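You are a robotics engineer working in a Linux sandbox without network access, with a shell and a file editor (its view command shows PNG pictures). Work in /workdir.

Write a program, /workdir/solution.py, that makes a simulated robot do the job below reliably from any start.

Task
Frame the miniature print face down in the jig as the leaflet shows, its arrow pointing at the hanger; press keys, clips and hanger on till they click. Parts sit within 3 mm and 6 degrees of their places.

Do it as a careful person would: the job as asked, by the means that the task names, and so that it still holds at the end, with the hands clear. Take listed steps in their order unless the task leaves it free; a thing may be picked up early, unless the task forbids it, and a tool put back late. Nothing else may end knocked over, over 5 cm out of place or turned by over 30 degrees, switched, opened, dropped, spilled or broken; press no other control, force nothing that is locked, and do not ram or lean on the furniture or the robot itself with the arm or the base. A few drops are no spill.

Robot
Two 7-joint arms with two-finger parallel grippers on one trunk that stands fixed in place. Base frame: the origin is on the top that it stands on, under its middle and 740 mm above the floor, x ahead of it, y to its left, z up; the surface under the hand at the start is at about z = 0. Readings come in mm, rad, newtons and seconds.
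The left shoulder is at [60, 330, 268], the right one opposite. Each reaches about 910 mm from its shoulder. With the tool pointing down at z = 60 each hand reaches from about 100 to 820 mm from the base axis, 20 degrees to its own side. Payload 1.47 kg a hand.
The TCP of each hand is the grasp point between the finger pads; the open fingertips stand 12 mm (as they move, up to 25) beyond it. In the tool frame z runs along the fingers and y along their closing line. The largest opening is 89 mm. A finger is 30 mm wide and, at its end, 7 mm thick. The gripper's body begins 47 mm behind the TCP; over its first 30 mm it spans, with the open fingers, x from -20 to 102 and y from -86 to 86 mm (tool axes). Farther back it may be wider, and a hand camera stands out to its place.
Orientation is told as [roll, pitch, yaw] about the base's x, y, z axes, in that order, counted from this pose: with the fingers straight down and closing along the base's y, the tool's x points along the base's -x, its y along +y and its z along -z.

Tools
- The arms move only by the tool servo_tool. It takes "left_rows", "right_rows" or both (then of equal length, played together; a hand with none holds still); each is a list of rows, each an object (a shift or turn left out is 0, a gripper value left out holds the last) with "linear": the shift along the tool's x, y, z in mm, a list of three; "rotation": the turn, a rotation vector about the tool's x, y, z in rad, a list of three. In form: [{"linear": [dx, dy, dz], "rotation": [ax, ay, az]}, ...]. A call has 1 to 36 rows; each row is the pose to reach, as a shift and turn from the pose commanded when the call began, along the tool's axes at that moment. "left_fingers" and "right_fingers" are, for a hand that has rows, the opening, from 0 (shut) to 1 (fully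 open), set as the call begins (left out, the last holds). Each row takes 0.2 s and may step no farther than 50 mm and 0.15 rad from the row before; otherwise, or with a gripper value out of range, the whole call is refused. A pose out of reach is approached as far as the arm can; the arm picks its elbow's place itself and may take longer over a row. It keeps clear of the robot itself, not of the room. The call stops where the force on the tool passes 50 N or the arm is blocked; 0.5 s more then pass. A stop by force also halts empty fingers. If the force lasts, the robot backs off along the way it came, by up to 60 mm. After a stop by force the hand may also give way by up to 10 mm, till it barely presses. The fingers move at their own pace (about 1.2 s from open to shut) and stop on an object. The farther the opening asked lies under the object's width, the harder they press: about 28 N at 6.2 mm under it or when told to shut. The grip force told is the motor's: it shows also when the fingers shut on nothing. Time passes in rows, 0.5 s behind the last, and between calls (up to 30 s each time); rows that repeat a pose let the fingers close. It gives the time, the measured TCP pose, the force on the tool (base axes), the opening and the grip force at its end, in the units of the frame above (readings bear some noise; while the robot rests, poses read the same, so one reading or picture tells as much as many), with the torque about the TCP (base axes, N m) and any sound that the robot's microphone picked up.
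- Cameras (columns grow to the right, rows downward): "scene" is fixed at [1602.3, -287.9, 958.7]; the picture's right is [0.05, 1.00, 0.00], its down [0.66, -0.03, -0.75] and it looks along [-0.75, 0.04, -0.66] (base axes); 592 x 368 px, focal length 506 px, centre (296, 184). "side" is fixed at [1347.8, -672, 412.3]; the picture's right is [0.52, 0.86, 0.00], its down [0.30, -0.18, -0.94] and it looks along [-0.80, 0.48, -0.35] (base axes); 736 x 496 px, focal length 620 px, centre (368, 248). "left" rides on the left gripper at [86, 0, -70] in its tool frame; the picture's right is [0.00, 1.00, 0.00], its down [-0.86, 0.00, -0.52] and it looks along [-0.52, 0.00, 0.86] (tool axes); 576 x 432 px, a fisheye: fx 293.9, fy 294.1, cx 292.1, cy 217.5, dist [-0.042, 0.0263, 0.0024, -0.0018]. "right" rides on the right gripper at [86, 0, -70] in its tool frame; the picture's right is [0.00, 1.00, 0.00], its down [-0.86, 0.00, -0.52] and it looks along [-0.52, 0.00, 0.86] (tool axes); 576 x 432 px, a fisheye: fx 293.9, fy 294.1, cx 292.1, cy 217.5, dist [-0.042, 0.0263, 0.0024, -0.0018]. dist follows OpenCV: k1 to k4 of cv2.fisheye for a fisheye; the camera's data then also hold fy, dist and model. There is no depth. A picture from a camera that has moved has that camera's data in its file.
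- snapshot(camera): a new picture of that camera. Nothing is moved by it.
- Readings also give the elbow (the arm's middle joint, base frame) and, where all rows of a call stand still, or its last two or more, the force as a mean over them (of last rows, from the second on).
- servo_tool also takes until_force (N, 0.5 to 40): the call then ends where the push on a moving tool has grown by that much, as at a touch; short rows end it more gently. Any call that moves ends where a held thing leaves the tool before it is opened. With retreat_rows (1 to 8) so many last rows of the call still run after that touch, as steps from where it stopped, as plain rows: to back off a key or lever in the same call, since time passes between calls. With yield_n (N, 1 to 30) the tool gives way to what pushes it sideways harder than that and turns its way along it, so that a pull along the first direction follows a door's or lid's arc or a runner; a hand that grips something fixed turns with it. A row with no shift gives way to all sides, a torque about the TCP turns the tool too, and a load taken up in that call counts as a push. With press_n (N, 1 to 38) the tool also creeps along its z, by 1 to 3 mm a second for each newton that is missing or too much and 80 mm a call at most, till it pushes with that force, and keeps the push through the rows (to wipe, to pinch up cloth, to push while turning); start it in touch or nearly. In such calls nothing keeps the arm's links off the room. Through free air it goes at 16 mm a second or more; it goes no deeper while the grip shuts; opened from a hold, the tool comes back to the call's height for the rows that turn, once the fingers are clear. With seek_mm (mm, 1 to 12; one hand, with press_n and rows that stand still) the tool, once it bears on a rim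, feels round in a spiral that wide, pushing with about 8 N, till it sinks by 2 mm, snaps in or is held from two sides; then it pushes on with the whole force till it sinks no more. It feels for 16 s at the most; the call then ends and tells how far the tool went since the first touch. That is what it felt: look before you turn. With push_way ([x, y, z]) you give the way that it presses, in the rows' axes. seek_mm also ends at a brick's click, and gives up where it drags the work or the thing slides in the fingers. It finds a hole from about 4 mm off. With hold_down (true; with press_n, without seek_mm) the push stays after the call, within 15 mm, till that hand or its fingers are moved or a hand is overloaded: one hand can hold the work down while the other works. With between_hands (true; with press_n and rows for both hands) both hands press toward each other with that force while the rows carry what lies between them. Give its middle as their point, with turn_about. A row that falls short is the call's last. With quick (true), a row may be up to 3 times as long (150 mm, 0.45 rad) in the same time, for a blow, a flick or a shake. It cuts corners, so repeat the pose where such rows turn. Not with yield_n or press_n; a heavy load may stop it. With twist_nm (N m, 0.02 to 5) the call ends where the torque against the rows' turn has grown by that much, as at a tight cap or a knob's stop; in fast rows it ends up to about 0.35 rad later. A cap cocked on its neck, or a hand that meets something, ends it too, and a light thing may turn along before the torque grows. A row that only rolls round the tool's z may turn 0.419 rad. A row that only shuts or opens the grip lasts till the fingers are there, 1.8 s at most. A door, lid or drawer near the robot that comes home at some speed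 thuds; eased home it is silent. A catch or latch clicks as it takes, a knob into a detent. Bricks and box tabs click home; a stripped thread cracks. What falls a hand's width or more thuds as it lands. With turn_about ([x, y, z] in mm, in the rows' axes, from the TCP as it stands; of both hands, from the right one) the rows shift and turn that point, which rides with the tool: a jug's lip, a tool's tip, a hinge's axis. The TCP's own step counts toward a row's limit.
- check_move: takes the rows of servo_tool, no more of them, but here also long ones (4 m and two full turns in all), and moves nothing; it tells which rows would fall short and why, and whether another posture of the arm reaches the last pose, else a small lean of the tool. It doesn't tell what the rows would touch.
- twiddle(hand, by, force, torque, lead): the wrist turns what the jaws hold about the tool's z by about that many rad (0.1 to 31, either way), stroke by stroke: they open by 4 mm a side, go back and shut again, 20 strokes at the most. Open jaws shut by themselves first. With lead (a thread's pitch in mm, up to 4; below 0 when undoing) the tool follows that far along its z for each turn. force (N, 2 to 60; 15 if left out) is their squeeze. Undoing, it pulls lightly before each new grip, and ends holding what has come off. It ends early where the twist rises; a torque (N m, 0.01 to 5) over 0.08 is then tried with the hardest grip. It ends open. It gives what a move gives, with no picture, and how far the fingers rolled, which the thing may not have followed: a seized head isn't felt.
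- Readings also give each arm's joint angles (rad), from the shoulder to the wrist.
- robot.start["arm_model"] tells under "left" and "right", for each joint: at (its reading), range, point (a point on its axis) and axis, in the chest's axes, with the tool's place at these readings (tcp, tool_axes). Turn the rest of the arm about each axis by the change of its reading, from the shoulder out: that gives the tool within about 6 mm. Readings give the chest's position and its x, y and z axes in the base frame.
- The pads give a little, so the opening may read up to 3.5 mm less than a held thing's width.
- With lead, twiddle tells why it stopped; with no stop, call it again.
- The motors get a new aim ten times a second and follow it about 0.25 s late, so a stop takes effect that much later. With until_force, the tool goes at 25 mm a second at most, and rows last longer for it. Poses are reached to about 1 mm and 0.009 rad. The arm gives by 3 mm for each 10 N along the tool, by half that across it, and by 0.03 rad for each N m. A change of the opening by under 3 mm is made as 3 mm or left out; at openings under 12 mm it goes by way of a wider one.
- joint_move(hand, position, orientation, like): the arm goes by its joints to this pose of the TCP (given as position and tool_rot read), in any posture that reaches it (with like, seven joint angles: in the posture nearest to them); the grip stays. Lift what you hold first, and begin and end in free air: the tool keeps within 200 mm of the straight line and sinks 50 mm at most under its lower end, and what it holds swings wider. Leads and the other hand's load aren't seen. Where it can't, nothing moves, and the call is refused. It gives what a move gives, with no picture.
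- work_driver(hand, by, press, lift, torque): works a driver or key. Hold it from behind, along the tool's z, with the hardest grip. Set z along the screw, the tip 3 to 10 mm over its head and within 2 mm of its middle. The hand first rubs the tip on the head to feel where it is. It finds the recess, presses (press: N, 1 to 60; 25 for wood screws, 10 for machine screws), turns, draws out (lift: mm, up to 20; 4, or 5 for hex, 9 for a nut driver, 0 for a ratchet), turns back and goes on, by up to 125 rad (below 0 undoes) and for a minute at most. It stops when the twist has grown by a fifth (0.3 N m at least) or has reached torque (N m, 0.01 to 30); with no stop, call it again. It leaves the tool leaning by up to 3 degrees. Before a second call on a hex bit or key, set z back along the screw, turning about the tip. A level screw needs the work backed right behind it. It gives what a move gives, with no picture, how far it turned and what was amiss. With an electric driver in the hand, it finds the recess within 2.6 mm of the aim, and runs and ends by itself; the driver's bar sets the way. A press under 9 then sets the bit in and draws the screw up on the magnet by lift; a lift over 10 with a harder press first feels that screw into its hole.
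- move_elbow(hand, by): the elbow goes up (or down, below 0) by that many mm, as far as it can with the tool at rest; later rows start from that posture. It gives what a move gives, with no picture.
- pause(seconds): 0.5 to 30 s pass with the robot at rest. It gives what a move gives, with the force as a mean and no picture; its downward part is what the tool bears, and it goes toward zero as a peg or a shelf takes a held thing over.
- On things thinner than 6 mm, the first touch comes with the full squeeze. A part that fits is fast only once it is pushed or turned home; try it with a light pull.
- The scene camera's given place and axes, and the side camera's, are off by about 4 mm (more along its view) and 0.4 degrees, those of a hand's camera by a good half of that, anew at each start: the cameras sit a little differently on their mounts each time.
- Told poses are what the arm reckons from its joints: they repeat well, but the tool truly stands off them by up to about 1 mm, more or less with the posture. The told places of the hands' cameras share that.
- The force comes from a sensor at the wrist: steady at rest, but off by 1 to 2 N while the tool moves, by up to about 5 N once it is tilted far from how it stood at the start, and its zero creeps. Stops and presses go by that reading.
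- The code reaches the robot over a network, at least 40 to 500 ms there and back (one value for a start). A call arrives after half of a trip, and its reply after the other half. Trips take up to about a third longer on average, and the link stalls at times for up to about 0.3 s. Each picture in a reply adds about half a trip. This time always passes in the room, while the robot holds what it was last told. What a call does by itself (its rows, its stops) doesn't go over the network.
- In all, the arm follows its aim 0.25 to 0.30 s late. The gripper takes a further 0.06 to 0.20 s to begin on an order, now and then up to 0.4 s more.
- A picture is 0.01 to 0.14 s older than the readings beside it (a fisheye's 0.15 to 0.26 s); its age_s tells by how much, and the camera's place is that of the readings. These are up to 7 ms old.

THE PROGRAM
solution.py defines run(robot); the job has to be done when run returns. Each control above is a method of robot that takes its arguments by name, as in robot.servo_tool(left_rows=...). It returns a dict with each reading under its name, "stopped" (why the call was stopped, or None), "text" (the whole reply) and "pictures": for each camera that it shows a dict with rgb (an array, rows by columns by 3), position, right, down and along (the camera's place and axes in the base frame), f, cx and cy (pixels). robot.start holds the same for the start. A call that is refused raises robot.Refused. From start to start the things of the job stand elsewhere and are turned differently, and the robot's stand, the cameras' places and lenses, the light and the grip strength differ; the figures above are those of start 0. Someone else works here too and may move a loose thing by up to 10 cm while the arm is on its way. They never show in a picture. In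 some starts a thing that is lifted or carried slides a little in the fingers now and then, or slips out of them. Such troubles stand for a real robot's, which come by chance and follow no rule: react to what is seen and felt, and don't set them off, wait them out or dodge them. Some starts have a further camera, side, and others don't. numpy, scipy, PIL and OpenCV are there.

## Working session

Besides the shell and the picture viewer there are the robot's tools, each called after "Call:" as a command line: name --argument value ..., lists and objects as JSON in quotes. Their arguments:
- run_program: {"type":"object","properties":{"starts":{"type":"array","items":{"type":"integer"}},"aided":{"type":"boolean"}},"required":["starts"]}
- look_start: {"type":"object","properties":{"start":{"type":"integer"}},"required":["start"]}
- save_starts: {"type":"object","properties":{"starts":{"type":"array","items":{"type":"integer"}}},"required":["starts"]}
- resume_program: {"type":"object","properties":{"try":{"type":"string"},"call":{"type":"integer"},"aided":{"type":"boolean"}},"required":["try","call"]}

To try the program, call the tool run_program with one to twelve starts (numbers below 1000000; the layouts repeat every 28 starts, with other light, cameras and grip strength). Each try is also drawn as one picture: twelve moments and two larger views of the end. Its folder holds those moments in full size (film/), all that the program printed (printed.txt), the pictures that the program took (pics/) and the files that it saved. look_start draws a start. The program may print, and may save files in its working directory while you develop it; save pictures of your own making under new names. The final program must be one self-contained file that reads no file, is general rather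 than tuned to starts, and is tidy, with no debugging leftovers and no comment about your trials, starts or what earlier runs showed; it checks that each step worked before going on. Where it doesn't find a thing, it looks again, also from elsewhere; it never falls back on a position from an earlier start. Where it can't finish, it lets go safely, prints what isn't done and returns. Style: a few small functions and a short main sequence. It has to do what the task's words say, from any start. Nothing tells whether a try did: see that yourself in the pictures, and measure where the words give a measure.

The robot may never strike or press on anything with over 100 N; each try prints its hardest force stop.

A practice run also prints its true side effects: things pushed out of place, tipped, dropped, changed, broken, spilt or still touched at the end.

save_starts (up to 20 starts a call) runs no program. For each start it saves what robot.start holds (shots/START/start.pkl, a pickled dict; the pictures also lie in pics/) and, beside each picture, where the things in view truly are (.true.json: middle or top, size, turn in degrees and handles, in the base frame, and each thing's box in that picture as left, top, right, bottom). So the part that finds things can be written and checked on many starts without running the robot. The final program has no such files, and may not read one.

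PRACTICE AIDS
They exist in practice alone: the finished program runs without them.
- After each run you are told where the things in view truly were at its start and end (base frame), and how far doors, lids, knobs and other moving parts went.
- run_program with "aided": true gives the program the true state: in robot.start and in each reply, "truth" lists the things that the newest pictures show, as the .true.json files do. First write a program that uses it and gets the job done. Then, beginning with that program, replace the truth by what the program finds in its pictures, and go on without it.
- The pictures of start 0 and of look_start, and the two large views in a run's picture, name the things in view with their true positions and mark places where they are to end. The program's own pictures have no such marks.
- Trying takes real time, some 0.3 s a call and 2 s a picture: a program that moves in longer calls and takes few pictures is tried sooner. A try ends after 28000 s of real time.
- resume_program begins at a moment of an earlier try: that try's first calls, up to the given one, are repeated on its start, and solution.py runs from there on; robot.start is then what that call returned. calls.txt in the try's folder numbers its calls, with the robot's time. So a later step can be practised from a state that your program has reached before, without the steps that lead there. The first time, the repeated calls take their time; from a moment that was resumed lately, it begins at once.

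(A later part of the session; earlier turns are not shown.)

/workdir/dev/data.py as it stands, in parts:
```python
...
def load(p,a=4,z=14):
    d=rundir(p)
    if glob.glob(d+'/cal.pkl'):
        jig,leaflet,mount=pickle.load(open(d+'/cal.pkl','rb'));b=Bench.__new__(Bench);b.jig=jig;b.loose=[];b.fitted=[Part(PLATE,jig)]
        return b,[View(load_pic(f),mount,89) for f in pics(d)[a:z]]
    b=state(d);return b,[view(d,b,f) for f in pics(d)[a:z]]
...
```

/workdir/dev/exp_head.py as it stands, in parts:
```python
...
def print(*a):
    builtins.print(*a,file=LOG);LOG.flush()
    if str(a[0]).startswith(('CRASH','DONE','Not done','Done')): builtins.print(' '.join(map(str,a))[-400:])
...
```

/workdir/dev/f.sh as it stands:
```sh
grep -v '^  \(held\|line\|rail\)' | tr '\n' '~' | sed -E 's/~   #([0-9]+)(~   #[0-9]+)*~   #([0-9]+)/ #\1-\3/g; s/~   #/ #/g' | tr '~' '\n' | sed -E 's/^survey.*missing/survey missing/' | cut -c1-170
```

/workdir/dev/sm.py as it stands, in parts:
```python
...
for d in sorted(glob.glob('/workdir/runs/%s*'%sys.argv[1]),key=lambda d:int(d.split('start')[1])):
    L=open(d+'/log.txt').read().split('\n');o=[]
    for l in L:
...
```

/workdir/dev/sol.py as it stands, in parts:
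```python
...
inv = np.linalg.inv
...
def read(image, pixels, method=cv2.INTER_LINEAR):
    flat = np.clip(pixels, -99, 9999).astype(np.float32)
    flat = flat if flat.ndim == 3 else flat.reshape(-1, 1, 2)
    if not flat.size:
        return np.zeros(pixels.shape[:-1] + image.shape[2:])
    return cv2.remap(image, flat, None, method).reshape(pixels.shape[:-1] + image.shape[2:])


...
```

```bash
cd /workdir; ls runs | sed 's/_start.*//' | uniq -c | tr '\n' ' '; echo; for d in runs/*; do if [ -f $d/log.txt ] && ! grep -q PLAN $d/log.txt; then grep -H "TROUBLE\|lost over" $d/log.txt | sed 's/runs\///; s/\/log.txt//' ; fi; done | grep -i "fingers\|lost" | cut -c1-110 | tail -50; cat dev/sm.py dev/data.py dev/ed.py dev/mkfinal.py
```

```text
      1 003       1 004       1 005       1 006       1 007       8 008       3 009       1 010       1 011       1 012       1 013       1 014       2 015       1 016       1 017       2 018       1 019       1 020       1 021       1 022       3 023      12 024       1 025       1 026       4 027       8 028      12 029       3 030       8 031       3 032       1 033       8 034      12 035      12 036 
024_start1:TROUBLE pane: the pane is not in the fingers 266
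024_start1:TROUBLE pane: the pane is not in the fingers 309
024_start1:TROUBLE pane: the pane is not in the fingers 352
024_start11:TROUBLE short rail: the fingers met something beside the short rail 155
024_start11:TROUBLE short rail: the fingers met something beside the short rail 197
024_start11:TROUBLE short rail: the fingers met something beside the short rail 239
024_start12:TROUBLE backing: the fingers met something beside the backing 369
024_start12:TROUBLE clip: the clip is not in the fingers 435
024_start14:TROUBLE key: the key is not in the fingers 156
024_start3:TROUBLE clip: the clip is not in the fingers 530
024_start5:TROUBLE short rail: the fingers met something beside the short rail 142
024_start9:TROUBLE print: the backing is not in the fingers 685
029_start19:TROUBLE the key is not in the fingers 229
029_start23:TROUBLE the short rail is not in the fingers 132
029_start25:TROUBLE the key is not in the fingers 221
029_start25:TROUBLE the pane is not in the fingers 344
035_start28:TROUBLE the mat is not in the fingers 429
035_start28:TROUBLE the hanger has slipped in the fingers 872
035_start30:TROUBLE the long rail is not in the fingers 84
035_start35:TROUBLE the short rail is not in the fingers 136
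035_start35:TROUBLE the backing is not in the fingers 426
035_start36:TROUBLE the clip is not in the fingers 615
035_start37:TROUBLE the short rail is not in the fingers 142
035_start47:TROUBLE the key is not in the fingers 280
035_start47:TROUBLE the clip is not in the fingers 606
import sys,glob,re
# usage: sm.py RUN  - one line per start
for d in sorted(glob.glob('/workdir/runs/%s*'%sys.argv[1]),key=lambda d:int(d.split('start')[1])):
    L=open(d+'/log.txt').read().split('\n');o=[]
    for l in L:
        if l.startswith('STEP'): st=l.split()[1]
        if l.startswith('FAULT'): o.append('[%s %s]'%(st,l.split()[1]))
        elif l.startswith('TROUBLE') and 'dropped' not in l: o.append(re.sub(r' \d+$','',l[8:]).replace('the ','').replace(' is not in fingers',':OUT').replace(' is not where it was',':MOVED'))
        elif l.startswith('   !!') and 'snap' not in l and 'left the tool' not in l: o.append(l.strip()[3:70])
        elif l.startswith(('  tipped','  wipe','  pluck','  lost over','  nudge','  refused')): o.append(l.split()[0])
    r=[]
    for x in o:
        if r and r[-1][0]==x: r[-1][1]+=1
        else: r.append([x,1])
    print(d.split('start')[1],[l for l in L if l.startswith('DONE')],'lifts',sum(l.startswith('  grip') for l in L),'surveys',sum(l.startswith('survey') for l in L),'|','; '.join(x+('*%d'%n if n>1 else '') for x,n in r))
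from sol import *
from lib import load_pic,save
import pickle,glob,json,time,sys
np.set_printoptions(precision=2,suppress=True,linewidth=200)
S=np.array([1,1,1,57.3,57.3,57.3])
def rundir(p): return (glob.glob('/workdir/runs/'+p) or sorted(glob.glob('/workdir/runs/%s*'%p)))[-1]
def pics(d,cam='right'):
    return [f for f in sorted(glob.glob(d+'/pics/*_%s.png'%cam),key=lambda f:int(f.split('/')[-1].split('_')[0])) if '/000_' not in f]
def truth(s):
    T={}
    for f in glob.glob(f'/workdir/shots/{s%28}/pics/*.true.json'):
        for t in json.load(open(f))['things']: T[(t['name'],tuple(t['centre']))]=t
    return list(T.values())
K={k.name:k for k in list(KIT)+[PLATE,FACE_UP]+sum(FALLEN.values(),[])}
def state(d,n=0):
    st=pickle.load(open(d+'/s%d.pkl'%n,'rb'));b=Bench.__new__(Bench);b.jig=st['jig']
    b.loose=[Part(K[n],p) for n,p in st['loose']];b.fitted=[Part(K[n],p) for n,p in st['fitted']];b.st=st;b.rests=[Part(REST,p) for n,p in st.get('rests',[])];b.trails={k:[] for k in KIT};b.surveys=0;b.misses=[];return b
def view(d,b,f,opening=89,side='right'):
    a=b.st['arms'][side];return View(load_pic(f),a['mount'],opening,np.mean(a['offsets'],0))
def load(p,a=4,z=14):
    d=rundir(p)
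    if glob.glob(d+'/cal.pkl'):
        jig,leaflet,mount=pickle.load(open(d+'/cal.pkl','rb'));b=Bench.__new__(Bench);b.jig=jig;b.loose=[];b.fitted=[Part(PLATE,jig)]
        return b,[View(load_pic(f),mount,89) for f in pics(d)[a:z]]
    b=state(d);return b,[view(d,b,f) for f in pics(d)[a:z]]
def draw(v,shape,place,im=None,k=3,col=(255,0,0)):
    if im is None: im=cv2.resize(v.rgb.astype(np.uint8),None,fx=k,fy=k,interpolation=cv2.INTER_CUBIC)
    e=shape.seen_edges(apply(inv(place),v.place[:3,3]))
    for p in v.project(apply(place,e[:,:3])): cv2.circle(im,tuple(int(x) for x in (p+.5)*k),1,col,-1)
    return im
def crop(v,im,point,r,k=3):
    c=(v.project(np.array([point]))[0]*k).astype(int);return cv2.getRectSubPix(im,(2*r,2*r),(float(c[0]),float(c[1])))
def show(ims,cols=4):
    while len(ims)%cols: ims.append(ims[0]*0)
    cv2.imwrite('/tmp/a.png',np.vstack([np.hstack(ims[i:i+cols]) for i in range(0,len(ims),cols)])[...,::-1])
def arms(b):
    import copy
    for s in('right','left'):
        a=Arm.__new__(Arm);vars(a).update(copy.deepcopy(b.st['arms'][s]));a.held=None;setattr(b,s,a)
    return b
K['rest']=REST
def looks(p):
    d=sorted(glob.glob('/workdir/runs/%s'%p))[-1];L=pickle.load(open(d+'/looks.pkl','rb'))
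    fs=[f for f in sorted(glob.glob(d+'/pics/*.png'),key=lambda f:(int(f.split('/')[-1].split('_')[0]),f)) if '/000_' not in f][-len(L):]
    def get(k):
        l=L[k];v=View(load_pic(fs[k]),l['mount'],l['opening'],l['offset']);v.info=l;return v
    return d,get,L
def sub(f,a,b,n=1):
    s=open(f).read();assert a in s,(f,a);open(f,'w').write(s.replace(a,b) if n==0 else s.replace(a,b,n))
def swap(f,start,end,new):
    s=open(f).read();a=s.index(start);b=s.index(end,a+1) if end else len(s);open(f,'w').write(s[:a]+new+s[b:])
import subprocess,re,ast
subprocess.run(['sh','/workdir/dev/mk.sh'],cwd='/workdir/dev')
out=[l for l in open('/workdir/dev/sol.py') if not l.strip().startswith("print('") and not l.rstrip().endswith('# DEBUG')]
s=''.join(out);t=ast.parse(s)
names=[n.name for n in ast.walk(t) if isinstance(n,(ast.FunctionDef,ast.ClassDef))]+[x.id for n in t.body if isinstance(n,ast.Assign) for tg in n.targets for x in ast.walk(tg) if isinstance(x,ast.Name)]
for n in set(names):
    if len(re.findall(r'\b%s\b'%n,s))<2 and not n.startswith('__') and n!='run': print('unused',n)
open('/workdir/solution.py','w').write(s);print(len(out),'lines; longest',max(map(len,out)))
```

```bash
cd /workdir; python3 - <<'E'
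import glob,re,numpy as np
rows=[]
for f in glob.glob('runs/03[456]*/log.txt')+glob.glob('runs/029*/log.txt'):
    L=open(f).read().split('\n');k=None
    for i,l in enumerate(L):
        if l.startswith('STEP'): k=l.split()[2];n=l.split()[1]
        if l.startswith('  top [') and k=='key':
            z=float(l.strip(' top[]').split()[-1]);pr=[]
            for m in L[i+1:i+12]:
                if m.startswith('  press'): pr.append((int(m.split()[1]),float(re.findall(r'\[(.*?)\]',m)[0].split()[2])))
                elif m.startswith(('STEP','  top')): break
            rows.append((z,f.split('/')[1],n,pr))
z=np.array([r[0] for r in rows]);print(len(z),np.histogram(z,[-3,-2,-1,-.5,0,.5,1,1.5,2,3,4,6,9,20]))
from collections import Counter
print(Counter(tuple(p[0] for p in r[3]) for r in rows))
for r in sorted(rows)[-6:]: print(r)
E
sed -n '/^STEP 4/,/^STEP 6/p' runs/035_start31/log.txt | sh dev/f.sh
```

```text
181 (array([ 0,  3, 16, 14, 58, 77,  9,  0,  0,  0,  0,  0,  4]), array([-3. , -2. , -1. , -0.5,  0. ,  0.5,  1. ,  1.5,  2. ,  3. ,  4. ,
        6. ,  9. , 20. ]))
Counter({(14,): 159, (14, 22, 30, 38, 38): 18, (): 4})
(1.2, '035_start34', '4', [(14, 65.9)])
(1.2, '035_start34', '6', [(14, 66.0)])
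(10.6, '034_start12', '5', [])
(11.7, '034_start19', '4', [])
(11.8, '034_start21', '7', [])
(13.1, '034_start5', '7', [])
STEP 4 key call 173 #40
  pick key support 0.84 [-0.33  0.28 -0.01 -0.01] cost 0.0 tilt 0.0 width 11 twist -0.031
  grip 12.0 22.7 [ 0.01 -0.27 -0.18] twist -0.035 #41-43
  down 5.612500000000011 [-0.23  0.25]
  press 6 [ 552.5 -177.3   67.6] [1.5 0.5 0.1]
  top [ 0.76 -0.35  0.5 ]
   !! ['heard: snap']
  press 14 [ 555.1 -177.1   65.2] [-1.4 -0.6 14.4]
STEP 5 key call 200 #44
  pick key support 0.82 [-0.07  0.11 -0.07 -0.  ] cost 0.0 tilt 0.0 width 11 twist 0.017
  grip 12.0 23.7 [ 0.04  0.35 -0.22] twist 0.019 #45-49
  down 5.8125 [0.11 0.32]
  press 6 [ 507.4 -345.6   67.2] [1.1 0.3 0.5]
  top [0.88 0.47 0.5 ]
   !! ['heard: snap']
  press 14 [ 509.1 -344.5   65.4] [-1.8  0.3 14.1]
STEP 6 key call 233
```

```bash
cd /workdir; sed -n '/FAULT.*clip/,$p' runs/036_start46/log.txt | grep -v "^   #\|^  line\|^  held\|^gone \[\]" | cut -c1-170 | sed 's/^survey.*missing/survey missing/' | head -70; python3 dev/sm.py 036 | cut -c1-330
```

```text
29 ['DONE 17 []'] lifts 26 surveys 9 | [9 transit]; backing:OUT*2; [11 edge]; [13 edge]; [16 edge]
40 ['DONE 17 []'] lifts 27 surveys 21 | [2 transit]; right arm was stopped on its way; pluck; [7 transit]; [8 edge]; nudge; wipe; nudge; wipe; backing:OUT; nudge; wipe; pluck; pane:OUT; [9 edge]; nudge; wipe; nudge; wipe; nudge; wipe; nudge; wipe; nudge; wipe; fingers met something beside backing
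41 ['DONE 17 []'] lifts 30 surveys 14 | [0 edge]; refused; [10 transit]; pluck; [11 edge]; fingers met something beside backing*3; [16 transit]; refused; tipped*2
42 ['DONE 17 []'] lifts 27 surveys 12 | long rail:MOVED; [3 edge]; [8 transit]; nudge; wipe; pluck; [11 transit]; [14 edge]; tipped
43 ['DONE 17 []'] lifts 31 surveys 19 | [3 edge]; short rail:OUT; key:MOVED; right arm was stopped on its way; tipped; [10 edge]; [11 transit]; [13 transit]; no clip is in sight and free*4; tipped
44 ['DONE 17 ["a key didn\'t click"]'] lifts 31 surveys 20 | [5 edge]; [10 edge]; nudge; wipe; nudge; wipe; nudge; wipe; nudge; wipe; no print can be got at; nudge; wipe; pluck; no print can be got at; [11 transit]; [16 edge]; right arm was stopped on its way; tipped
45 ['DONE 17 ["a key didn\'t click"]'] lifts 25 surveys 15 | [6 transit]; [8 edge]; nudge; wipe; pane:OUT; nudge; wipe; nudge; wipe; nudge; wipe; nudge; wipe; nudge; wipe; [10 transit]; pluck; print:OUT; pluck; no clip is in sight and free; [16 transit]
46 ['DONE 15 ["a key didn\'t click"]'] lifts 45 surveys 40 | [6 transit]; tipped; [9 edge]; nudge; wipe; pluck; [11 edge]; fingers met something beside backing; right arm was stopped on its way; pluck*2; fallen clip:OUT; pluck*2; fallen clip:OUT; pluck; fallen clip:OUT; pluck; fallen clip:OUT; pluck*2; fallen clip:OUT; pluck; fa
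48 ['DONE 1 []'] lifts 5 surveys 9 | [1 edge]; refused*2; right arm was stopped on its way; no long rail is in sight and free; long rail:OUT; no long rail is in sight and free*4
49 ['DONE 17 []'] lifts 29 surveys 18 | right arm was stopped on its way*3; [9 edge]; nudge; wipe; nudge; wipe; nudge; wipe; nudge; wipe; nudge; wipe; nudge; wipe; pluck; no mat can be got at; backing:OUT; [11 transit]; [13 transit]
50 ['DONE 10 ["a key didn\'t click"]'] lifts 18 surveys 20 | rail doesn't go into jig; [5 edge]; no key is in sight and free; tipped; no key is in sight and free; [8 transit]; [10 edge]; nudge; wipe; nudge; wipe; nudge; wipe; print can't be got at*7
51 ['DONE 17 ["a key didn\'t click"]'] lifts 24 surveys 22 | [2 edge]; [5 edge]; [8 edge]; nudge; wipe; nudge; wipe; pluck; [9 edge]; nudge; wipe; nudge; wipe; nudge; wipe; nudge; wipe; nudge; wipe; nudge; wipe; nudge; wipe; nudge; wipe; nudge; wipe; no mat can be got at; pluck; no hanger is in sight and free
```

```bash
cd /workdir; sed -n '/^STEP 14/,$p' runs/036_start46/log.txt | grep -v "^   #\|^  line\|^  held\|^gone \[\]" | cut -c1-150 | sed 's/^survey.*missing/survey missing/' | head -48; echo; grep -B3 "was stopped" runs/036_start49/log.txt runs/036_start40/log.txt runs/036_start43/log.txt | cut -c1-230
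```

```text
STEP 14 clip call 2394
  pick clip support 0.95 [ 0.46  0.63 -0.   -0.01] cost 0.0 tilt 0.0 width 12 twist 0.007
  grip 12.4 21.5 [-0.04 -0.03  0.  ] twist 0.005
  down 0.36773498849746034 [-0.3   0.36]
  result clip 0.79/126 [-0.35 -0.57 -0.19 -0.27  0.22 -2.16]
  top [ 0.88 -0.19 -0.5 ]
  press 14 [ 584.7 -207.5   76.9] [-0.6  1.2 13.7]
   !! ['heard: snap']
  press 22 [ 584.4 -207.5   75.7] [-0.4  0.9 21.7]
  result clip 0.77/114 [ 1.02 -0.71 -0.85 -0.11  0.26 -2.99]
STEP 15 clip call 2429
  pick clip support 0.90 [ 0.25 -0.53  0.05  0.01] cost 1.2 tilt 0.0 width 12 twist 0.054
  grip 12.4 17.6 [-0.1   0.11 -0.35] twist 0.017
TROUBLE the frame is not as it was left 2442
  spot 1.5590776606497487
  put down [  31. -114.] -0.0739418826206375
gone ['block']
survey missing []
  pick clip support 0.96 [-0.14 -0.32  0.08  0.  ] cost 0.0 tilt 0.0 width 12 twist 0.005
  grip 12.4 22.0 [0.16 0.12 0.12] twist 0.007
  down 4.045412162867592 [ 0.37 -0.06]
  press 6 [ 472.8 -311.1   72.4] [-0.7  0.6  5.7]
  result clip 0.57/119 [-2.48  4.84 -0.   -0.    0.03  2.04]
TROUBLE the clip is not in its place 2510
  examine 3 [ 478.3  -305.64   41.68] [40. 41.] clip 0.62/0.62 [ 471.87 -311.39   42.42] tilt 0.00
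survey missing []
  pick clip support 0.75 [ 0.2  -0.2  -0.04  0.02] cost 0.0 tilt 0.0 width 12 twist -0.068
  grip 12.4 18.6 [0.15 0.1  0.42] twist -0.066
  spot 1.5809272333214694
  put down [ 34. 120.] -0.06234731515933234
gone ['block', 'block']
survey missing []
  pick clip support 0.94 [-0.06 -0.25  0.07  0.02] cost 0.0 tilt 0.0 width 12 twist 0.066
  grip 12.4 22.6 [-0.01 -0.33  0.23] twist 0.066
  down 4.208109173798277 [0.01 0.53]
  press 6 [ 471.1 -311.3   72.9] [1.  0.7 1.6]
  result clip 0.45/143 [-1.81  3.58  0.44 -0.12 -0.02  4.94]
TROUBLE the clip is not in its place 2633
  examine 3 [ 478.8  -305.39   41.65] [40. 41.] clip 0.61/0.61 [ 471.86 -311.18   42.13] tilt 0.00
survey missing []
  pick clip support 0.72 [ 0.16  0.08 -0.01  0.02] cost 0.0 tilt 0.0 width 12 twist -0.127
  grip 12.4 18.1 [ 0.07 -0.39 -0.32] twist -0.126
  spot 1.5592385682771999
  put down [ 37. 114.] -0.28292100774732987
gone ['block']
survey missing []
  pick clip support 0.96 [ 0.67  0.08  0.1  -0.02] cost 0.0 tilt 0.0 width 12 twist 0.017
  grip 12.4 22.1 [ 0.54 -0.24  0.3 ] twist 0.017

runs/036_start49/log.txt-   #43
runs/036_start49/log.txt-  held  0.77 [-0.08 -0.33 -0.17  0.    0.43  0.13] 0.75 [-0.49 -0.32 -0.61  0.    0.6   0.13]
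runs/036_start49/log.txt-   !! ['stopped (right hand): the held thing left the tool; the commanded pose is now the measured one']
runs/036_start49/log.txt:TROUBLE the right arm was stopped on its way 208
--
runs/036_start49/log.txt-   #63
runs/036_start49/log.txt-  held  0.75 [-0.3  -0.35 -0.16 -0.   -0.14 -0.01] 0.75 [-0.46 -0.34 -0.65 -0.   -0.93  0.01]
runs/036_start49/log.txt-   !! ['stopped (right hand): the held thing left the tool; the commanded pose is now the measured one']
runs/036_start49/log.txt:TROUBLE the right arm was stopped on its way 294
--
runs/036_start49/log.txt-   #87
runs/036_start49/log.txt-  held  0.70 [ 0.32  0.03  0.45 -0.    0.03  0.2 ] 0.69 [ 0.29  0.18  0.06 -0.    0.66  0.4 ]
runs/036_start49/log.txt-   !! ['stopped (right hand): the held thing left the tool; the commanded pose is now the measured one']
runs/036_start49/log.txt:TROUBLE the right arm was stopped on its way 405
--
runs/036_start40/log.txt-   #62
runs/036_start40/log.txt-  held  0.73 [-0.21  0.08 -0.11  0.    0.29 -0.24] 0.73 [-0.37  0.07 -0.28  0.    0.43 -0.23]
runs/036_start40/log.txt-   !! ['stopped (right hand): the held thing left the tool; the commanded pose is now the measured one']
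runs/036_start40/log.txt:TROUBLE the right arm was stopped on its way 263
--
runs/036_start43/log.txt-   #97
runs/036_start43/log.txt-  held  0.85 [ 0.17 -0.09 -0.17 -0.   -0.03  0.1 ] 0.82 [-0.33 -0.1  -0.82 -0.   -0.25  0.08]
runs/036_start43/log.txt-   !! ['stopped (right hand): the held thing left the tool; the commanded pose is now the measured one']
runs/036_start43/log.txt:TROUBLE the right arm was stopped on its way 399
```

```bash
cd /workdir; python3 - <<'E'
import glob,re,pickle,numpy as np,sys
sys.path.insert(0,'dev')
for f in sorted(glob.glob('runs/03[3456]*/log.txt')):
    L=open(f).read().split('\n');jig=pickle.load(open(glob.glob(f[:-7]+'s*.pkl')[0],'rb'))['jig'];fault=False
    for i,l in enumerate(L):
        if l.startswith('  pick'): kind=l[7:l.index(' support')];i0=i;fault=False
        if l.startswith('FAULT'): fault=True
        if l.startswith('  lost') and not fault:
            why=[m for m in L[i0:i] if m.startswith('TROUBLE')];nl=sum(m.startswith('  line') for m in L[i0:i]);nh=sum(m.startswith('  held') for m in L[i0:i])
            g=[m for m in L[i0:i] if m.startswith('  grip')]
            p=np.array(re.findall(r'\[(.*)\]',l)[0].split(),float) if '[' in l else None
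            print(f[5:16],kind,None if p is None else np.round((np.linalg.inv(jig)@np.r_[p,1])[:3]),'held',nh,'line',nl,g[0].split()[1:3] if g else '',why[0][8:45] if why else '')
E
```

```text
034_start12 backing [-42. 213.   4.] held 0 line 0 ['21.6', '0.3'] the backing is not in the fingers 511
034_start12 backing [-42. 215.   4.] held 0 line 0 ['20.9', '0.2'] the backing is not in the fingers 928
034_start12 backing [-41. 215.   5.] held 0 line 0 ['21.6', '0.0'] the backing is not in the fingers 971
034_start12 backing [-40. 216.   5.] held 0 line 0 ['21.6', '0.2'] the backing is not in the fingers 101
034_start12 backing [-40. 218.   5.] held 0 line 0 ['20.9', '0.1'] the backing is not in the fingers 105
034_start2/ short rail [-13. 368.  51.] held 0 line 0 ['29.9', '26.8'] the short rail is not in the fingers 
034_start2/ short rail [-14. 370.  50.] held 0 line 0 ['29.9', '27.1'] the short rail is not in the fingers 
034_start21 key [  82. -147.    0.] held 0 line 0 ['4.0', '0.0'] the key is not in the fingers 452
034_start23 key [ 71. 114.  50.] held 0 line 0 ['12.1', '17.8'] the key is not in the fingers 267
034_start5/ long rail [  61. -233.  103.] held 1 line 0 ['29.9', '27.1'] the right arm was stopped on its way 
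034_start6/ pane [  -7. -100.    7.] held 0 line 0 ['53.6', '1.8'] the pane is not in the fingers 529
034_start6/ pane [ -8. -99.   8.] held 0 line 0 ['54.1', '2.4'] the pane is not in the fingers 572
034_start6/ pane [-67. -94.  12.] held 0 line 0 ['54.1', '1.0'] the pane is not in the fingers 695
034_start6/ pane [-67. -93.  13.] held 0 line 0 ['53.6', '0.3'] the pane is not in the fingers 739
035_start28 mat [ -13. -118.   67.] held 1 line 0 ['54.7', '18.2'] the right arm was stopped on its way 
035_start28 mat [ 72. 174.  20.] held 1 line 0 ['54.7', '17.9'] the right arm was stopped on its way 
035_start28 mat [ 78. 171.   0.] held 0 line 0 ['53.1', '1.1'] the mat is not in the fingers 429
035_start30 long rail [  69. -290.    0.] held 0 line 0 ['22.8', '0.1'] the long rail is not in the fingers 8
035_start34 long rail [ 59. 223.  58.] held 1 line 0 ['30.0', '16.7'] the right arm was stopped on its way 
035_start35 short rail [ -90. -325.    0.] held 0 line 0 ['22.8', '0.1'] the short rail is not in the fingers 
035_start35 backing [-71. 216.  56.] held 0 line 0 ['54.8', '21.9'] the backing is not in the fingers 426
035_start36 key [106. 133.  58.] held 1 line 0 ['12.1', '17.3'] the right arm was stopped on its way 
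035_start36 clip [ 13. 224.  50.] held 0 line 0 ['12.4', '17.2'] the clip is not in the fingers 615
035_start37 short rail [ -88. -326.    0.] held 0 line 0 ['22.8', '0.0'] the short rail is not in the fingers 
035_start39 key [  1. 108.  58.] held 1 line 0 ['12.1', '18.9'] the right arm was stopped on its way 
035_start47 key [ 151. -184.   51.] held 0 line 0 ['12.0', '27.6'] the key is not in the fingers 280
035_start47 clip [163. 303.   0.] held 0 line 0 ['5.5', '0.0'] the clip is not in the fingers 606
036_start29 backing [-75. 217.   6.] held 0 line 0 ['21.6', '0.6'] the backing is not in the fingers 384
036_start29 backing [-75. 216.   6.] held 0 line 0 ['21.6', '0.1'] the backing is not in the fingers 427
036_start40 key [-26. -47.  62.] held 1 line 0 ['11.9', '17.0'] the right arm was stopped on its way 
036_start40 backing [-40. 214.   5.] held 0 line 0 ['20.8', '0.2'] the backing is not in the fingers 685
036_start40 pane [ 112. -138.    0.] held 0 line 0 ['52.9', '0.1'] the pane is not in the fingers 858
036_start43 short rail [ 46. 225.  50.] held 0 line 0 ['30.1', '27.3'] the short rail is not in the fingers 
036_start43 key [141. 290.  57.] held 1 line 0 ['12.0', '27.9'] the right arm was stopped on its way 
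036_start44 fallen hanger [ 61. 133.  57.] held 1 line 0 ['11.2', '17.8'] the right arm was stopped on its way 
036_start45 pane [ -14. -105.    9.] held 0 line 0 ['52.4', '0.1'] the pane is not in the fingers 523
036_start46 clip [39. 50. 59.] held 1 line 0 ['12.4', '22.5'] the right arm was stopped on its way 
036_start46 clip [ 67. 122.  26.] held 1 line 0 ['12.4', '22.5'] the right arm was stopped on its way 
036_start46 clip [ 95. 122.  25.] held 1 line 0 ['12.4', '22.5'] the right arm was stopped on its way 
036_start46 clip [100. 115.  28.] held 1 line 0 ['12.4', '22.5'] the right arm was stopped on its way 
036_start46 clip [100. 104.  28.] held 1 line 0 ['12.4', '22.5'] the right arm was stopped on its way 
036_start46 clip [ 97. 121.  25.] held 1 line 0 ['12.4', '22.5'] the right arm was stopped on its way 
036_start46 clip [ 96. 119.  28.] held 1 line 0 ['12.4', '22.5'] the right arm was stopped on its way 
036_start48 backing [ 60. 172. 252.] held 1 line 0 ['54.8', '26.9'] the right arm was stopped on its way 
036_start48 long rail [ 32. -94.  75.] held 0 line 0 ['30.0', '26.9'] the long rail is not in the fingers 3
036_start49 key [40. 79. 57.] held 1 line 0 ['12.0', '16.9'] the right arm was stopped on its way 
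036_start49 key [165.  -6.  57.] held 1 line 0 ['12.0', '17.2'] the right arm was stopped on its way 
036_start49 pane [ -50. -132.   63.] held 1 line 0 ['54.8', '18.0'] the right arm was stopped on its way 
036_start49 backing [-40. 265.  55.] held 0 line 0 ['54.8', '17.2'] the backing is not in the fingers 926
```

```bash
cd /workdir; grep -n "lost at" runs/036_start46/log.txt | head -3; awk '/lost at/{c++} c>=1 && c<=4' runs/036_start46/log.txt | grep -v "^   #\|^gone \[" | cut -c1-170 | sed 's/^survey.*missing/survey missing/' | head -60; awk '/lost at/{c++} c==1' runs/035_start28/log.txt | grep -v "^   #" | cut -c1-170 | head -20
```

```text
145:  lost at [ 638.84 -302.98   74.19]
311:  lost at [ 568.69 -335.83   67.81]
476:  lost at [ 483.24 -184.63   67.83]
  lost at [ 638.84 -302.98   74.19]
  examine 3 [ 819.59 -348.69   22.65] [ 9. 23.] key 0.83/0.83 [ 819.96 -348.85    9.63] tilt 0.00
  examine 3 [ 651.83 -304.39    9.  ] [9.] fallen key 0.78/0.78 [ 651.55 -304.33    9.64] tilt 0.00
survey missing ['print']
  pick fallen key support 0.73 [ 0.32 -0.06 -0.05 -0.  ] cost 1.0 tilt 0.3 width 18 twist -0.003
  grip 19.2 21.6 [ 0.22 -0.4  -0.08] twist -0.026
  held SLID 0.60 [ 0.26  0.2  -0.73 -0.    0.14  0.08] 0.81 [ 1.87  0.14 -4.55 -0.02  0.79  0.32]
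  spot 1.5858910342991162
  put down [  67. -120.] -1.8307211942574195
survey missing ['print']
  pick fallen key support 0.89 [-0.58  0.79  0.    0.01] cost 0.8 tilt 0.0 width 18 twist 0.065
  grip 19.2 21.8 [ 0.05 -0.02  0.32] twist 0.04
  held SLID 0.62 [-0.46  0.29 -0.15  0.   -0.38  0.02] 0.72 [-0.37  0.03 -0.61  0.   -2.6   0.2 ]
  tipped [ 650.8 -367.1   32.8] [-0.09  0.81 -0.36  1.8   1.59  1.33 -2.52] 15.971947772635545
  examine 3 [ 656.83 -355.17    9.  ] [9.] key 0.89/0.89 [ 657.09 -355.25    9.21] tilt 0.00
survey missing ['print']
  pick key support 0.82 [ 0.2  -0.14 -0.1  -0.01] cost 0.0 tilt 0.0 width 11 twist 0.047
  grip 12.0 23.7 [ 0.02 -0.37 -0.3 ] twist 0.049
  held  0.73 [-1.01 -0.02 -0.12 -0.    0.06  0.03] 0.70 [-0.54 -0.03  0.08 -0.   -1.01 -0.02]
  held  0.74 [ 0.28 -0.07 -0.09 -0.   -0.36  0.13] 0.74 [-0.12 -0.08 -0.63  0.   -0.69  0.16]
  line 0.79/737 base [-0.3   0.26  0.16  0.  ] miss [ 0.54  0.38  4.13  0.08 -0.38  0.3 ]
  held  0.67 [-0.07  0.07 -0.08  0.   -0.3  -0.07] 0.67 [-0.2   0.07 -0.34  0.   -0.77 -0.08]
  line 0.82/695 base [-0.15  0.08  0.22  0.  ] miss [ 0.11  0.43  0.32 -0.03 -0.2   0.06]
  held  0.62 [ 0.12  0.    0.01 -0.   -0.2  -0.12] 0.64 [-0.02  0.02 -0.18 -0.   -0.37 -0.13]
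  line 0.79/687 base [-0.04 -0.01  0.2   0.03] miss [ 0.58 -0.27 -0.05 -0.04 -0.4  -0.07]
  held  0.73 [ 0.01 -0.03 -0.02  0.   -0.14  0.06] 0.73 [-0.1  -0.02 -0.18  0.   -0.35  0.05]
  line 0.81/698 base [-0.25 -0.26  0.33  0.01] miss [ 0.14  0.29  0.16 -0.04 -0.04  0.03]
  down 5.712500000000006 [0.29 0.02]
  press 6 [ 613.7 -236.9   65.4] [ 0.8 -0.3  4.6]
  top [-0.07 -0.44 -1.4 ]
  press 14 [ 614.  -238.    64.6] [ 0.9 -0.4 13.1]
  press 22 [ 613.9 -238.    64.5] [ 1.5 -0.5 20.6]
  press 30 [ 614.1 -238.    64.5] [ 0.4  0.  30.2]
  press 38 [ 613.9 -238.    64.5] [ 0.9  0.  37.8]
  press 38 [ 614.  -238.    64.5] [ 2.8  0.5 36.6]
  top [-1.47  0.26 -1.2 ]
  press 14 [ 613.  -237.2   64.7] [ 0.4 -0.5 12.6]
  press 22 [ 613.1 -237.2   64.6] [-0.3  0.4 21.9]
  press 30 [ 613.1 -237.3   64.6] [ 0.2  0.1 29.6]
  press 38 [ 613.1 -237.2   64.6] [ 0.2 -0.3 37.5]
  press 38 [ 613.1 -237.2   64.6] [ 1.2 -0.1 38.3]
  top [ 1.83 -0.24 -1.4 ]
  press 14 [ 616.5 -237.8   64.7] [ 0.2 -0.4 13. ]
  press 22 [ 616.6 -237.8   64.6] [ 0.8  0.5 20.2]
  press 30 [ 616.5 -237.8   64.6] [-0.2  0.  30. ]
  press 38 [ 616.6 -237.8   64.6] [-0.1 -0.4 37.6]
  press 38 [ 616.5 -237.8   64.6] [ 2.2  0.3 36.5]
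  dark 0.6330574
  result key 0.76/70 [-0.35  0.61  1.    0.44  0.48 -1.8 ]
STEP 7 key call 477
  pick key support 0.85 [-1.09  0.84  0.08  0.01] cost 1.8 tilt 0.5 width 18 twist -0.869
  grip 18.8 21.8 [-0.08  0.19  0.25] twist -0.843
  held  1.00 [ 0.02  0.29 -0.63  0.67 -0.01  0.09] 0.90 [-0.    1.18 -3.87  0.42 -0.01  0.13]
  spot 2.05930935845268
  put down [  22. -159.] -0.6208359187764092
  pick key support 0.87 [-0.37 -0.83 -0.06  0.  ] cost 0.0 tilt 0.0 width 11 twist 0.007
  grip 12.0 24.0 [-0.16 -0.22  0.17] twist 0.012
  held  0.82 [-0.57  0.09 -0.15 -0.    0.15 -0.01] 0.82 [-0.53  0.09 -0.33 -0.   -0.37 -0.05]
  held  0.70 [ 0.14  0.02 -0.09 -0.   -0.7  -0.06] 0.67 [-0.13  0.05 -0.55 -0.   -1.52 -0.13]
  line 0.80/897 base [-0.2   0.22  0.32 -0.03] miss [-0.27 -0.04  3.72  0.25 -0.7   0.06]
  lost at [ 604.24 -354.75   75.59]
gone ['clip']
  examine 3 [ 782.84 -315.17    9.  ] [9.] clip 0.81/0.81 [ 774.38 -311.66    8.69] tilt 0.00
survey backing:0.49 face-up :0.30 hanger:0.68 clip:0.62 clip:0.56 clip:0.54 mat:0.52 clip:0.81 missing []
  pick mat support 0.89 [-0.59 -0.12 -0.06 -0.  ] cost 0.0 tilt 0.0 width 55 twist 0.0
  grip 54.7 17.9 [0.06 0.18 0.36] twist 0.005
  held  0.83 [ 0.16 -0.2   0.2  -0.    0.08 -0.08] 0.82 [ 0.21 -0.21  0.33 -0.    0.   -0.1 ]
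  spot 3.079267306968619
   !! ['stopped in row 4 (right hand): the held thing left the tool; the commanded pose is now the measured one']
TROUBLE the right arm was stopped on its way 386
```

```bash
cd /workdir; grep -n "lost at" runs/036_start46/log.txt | tail -14 | head -5; awk '/^STEP 15/{s=1} s&&/left the tool/{c++} c>=1 && c<=2' runs/036_start46/log.txt | grep -v "^   #\|^gone \[" | cut -c1-170 | sed 's/^survey.*missing/survey missing/' | head -40;  awk '/^STEP 12/{s=1} /^STEP 14/{s=0} s' runs/036_start46/log.txt | grep -v "^   #\|^gone \[\|^  line" | cut -c1-170 | sed 's/^survey.*missing/survey missing/' | head -60
```

```text
145:  lost at [ 638.84 -302.98   74.19]
311:  lost at [ 568.69 -335.83   67.81]
476:  lost at [ 483.24 -184.63   67.83]
616:  lost at [ 522.43 -198.33   67.62]
664:  lost at [ 490.24 -127.43   35.02]
STEP 12 clip call 1312
  pick clip support 0.88 [ 0.82 -0.21  0.07 -0.01] cost 0.0 tilt 0.0 width 12 twist 0.171
  grip 12.4 22.5 [-0.27 -0.01 -0.37] twist 0.166
  held  0.85 [-0.18 -0.03 -0.25  0.    0.16 -0.69] 0.85 [-0.52 -0.01 -1.11 -0.   -1.25 -0.75]
   !! ['stopped (right hand): the held thing left the tool; the commanded pose is now the measured one']
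TROUBLE the right arm was stopped on its way 1323
  lost at [ 522.43 -198.33   67.62]
  examine 3 [ 497.03 -147.7     9.  ] [9.] fallen clip 0.71/0.77 [ 496.21 -145.51    7.24] tilt 0.49
survey missing []
  pluck fallen clip 22 12.4 20.6 [ 0.18  0.39 -2.2 ]
  spot 1.1426735128391725
  put down [ 70. 123.] -1.9593576074671102
  examine 3 [370.    56.19  17.  ] [ 9. 18.] fallen clip 0.50/0.56 [368.85  56.31   6.9 ] tilt 0.10
  examine 3 [369.45  55.42  17.  ] [ 9. 18.] fallen clip 0.49/0.55 [369.52  56.09   6.76] tilt 0.16
  examine 3 [ 491.32 -124.04    9.  ] [9.] fallen clip 0.72/0.78 [ 490.42 -122.23    7.47] tilt 0.48
survey missing []
  pluck fallen clip 22 19.2 26.9 [1.57 2.69 6.13]
   !! ['stopped in row 3 (right hand): the held thing left the tool; the commanded pose is now the measured one']
TROUBLE the fallen clip is not in the fingers 1457
  lost at [ 490.24 -127.43   35.02]
  examine 3 [ 494.64 -127.98    9.  ] [9.] fallen clip 0.67/0.73 [ 493.61 -126.08    7.39] tilt 0.49
survey missing []
  pluck fallen clip 22 12.4 21.4 [ 0.34  0.4  -2.35]
  spot 1.1881521654775362
  put down [ 97. 126.] -2.213433959717566
  examine 3 [ 512.21 -103.28    9.  ] [9.] fallen clip 0.71/0.77 [ 509.22 -103.46    7.28] tilt 0.49
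survey missing []
  pluck fallen clip 22 3.2 16.1 [1.35 3.86 9.75]
   !! ['stopped in row 3 (right hand): the held thing left the tool; the commanded pose is now the measured one']
TROUBLE the fallen clip is not in the fingers 1567
  lost at [ 510.62 -107.59   33.71]
  examine 3 [ 520.19 -105.1     9.  ] [9.] fallen clip 0.68/0.74 [ 518.31 -104.27    7.49] tilt 0.46
survey missing []
  pluck fallen clip 22 0.0 16.4 [ 1.53  3.3  10.87]
   !! ['stopped in row 4 (right hand): the held thing left the tool; the commanded pose is now the measured one']
TROUBLE the fallen clip is not in the fingers 1621
  lost at [ 518.64 -109.67   36.88]
  examine 3 [ 527.63 -111.7     9.  ] [9.] fallen clip 0.75/0.81 [ 526.8  -109.04    7.46] tilt 0.48
survey missing []
  pluck fallen clip 22 0.0 22.0 [ 1.57  4.56 10.15]
   !! ['stopped in row 4 (right hand): the held thing left the tool; the commanded pose is now the measured one']
TROUBLE the fallen clip is not in the fingers 1675
  lost at [ 526.44 -116.36   36.84]
  examine 3 [ 532.78 -118.58    9.  ] [9.] fallen clip 0.70/0.76 [ 531.91 -117.13    7.27] tilt 0.48
survey missing []
  pluck fallen clip 22 12.4 20.1 [ 0.86  0.52 -2.35]
  spot 1.14983611010854
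  put down [103. 123.] -2.3067465822007254
  examine 3 [ 514.74 -100.71    9.  ] [9.] fallen clip 0.74/0.80 [514.41 -98.72   7.64] tilt 0.47
survey missing []
  pluck fallen clip 22 0.0 19.5 [ 2.84  5.28 10.26]
   !! ['stopped in row 3 (right hand): the held thing left the tool; the commanded pose is now the measured one']
TROUBLE the fallen clip is not in the fingers 1785
  lost at [ 512.41 -106.59   34.04]
  examine 3 [ 516.04 -107.34    9.  ] [9.] fallen clip 0.77/0.83 [ 515.63 -105.38    7.41] tilt 0.47
survey missing []
  pluck fallen clip 22 0.0 22.1 [2.27 0.62 7.99]
   !! ['stopped in row 3 (right hand): the held thing left the tool; the commanded pose is now the measured one']
TROUBLE the fallen clip is not in the fingers 1839
  lost at [ 513.23 -109.17   36.66]
```

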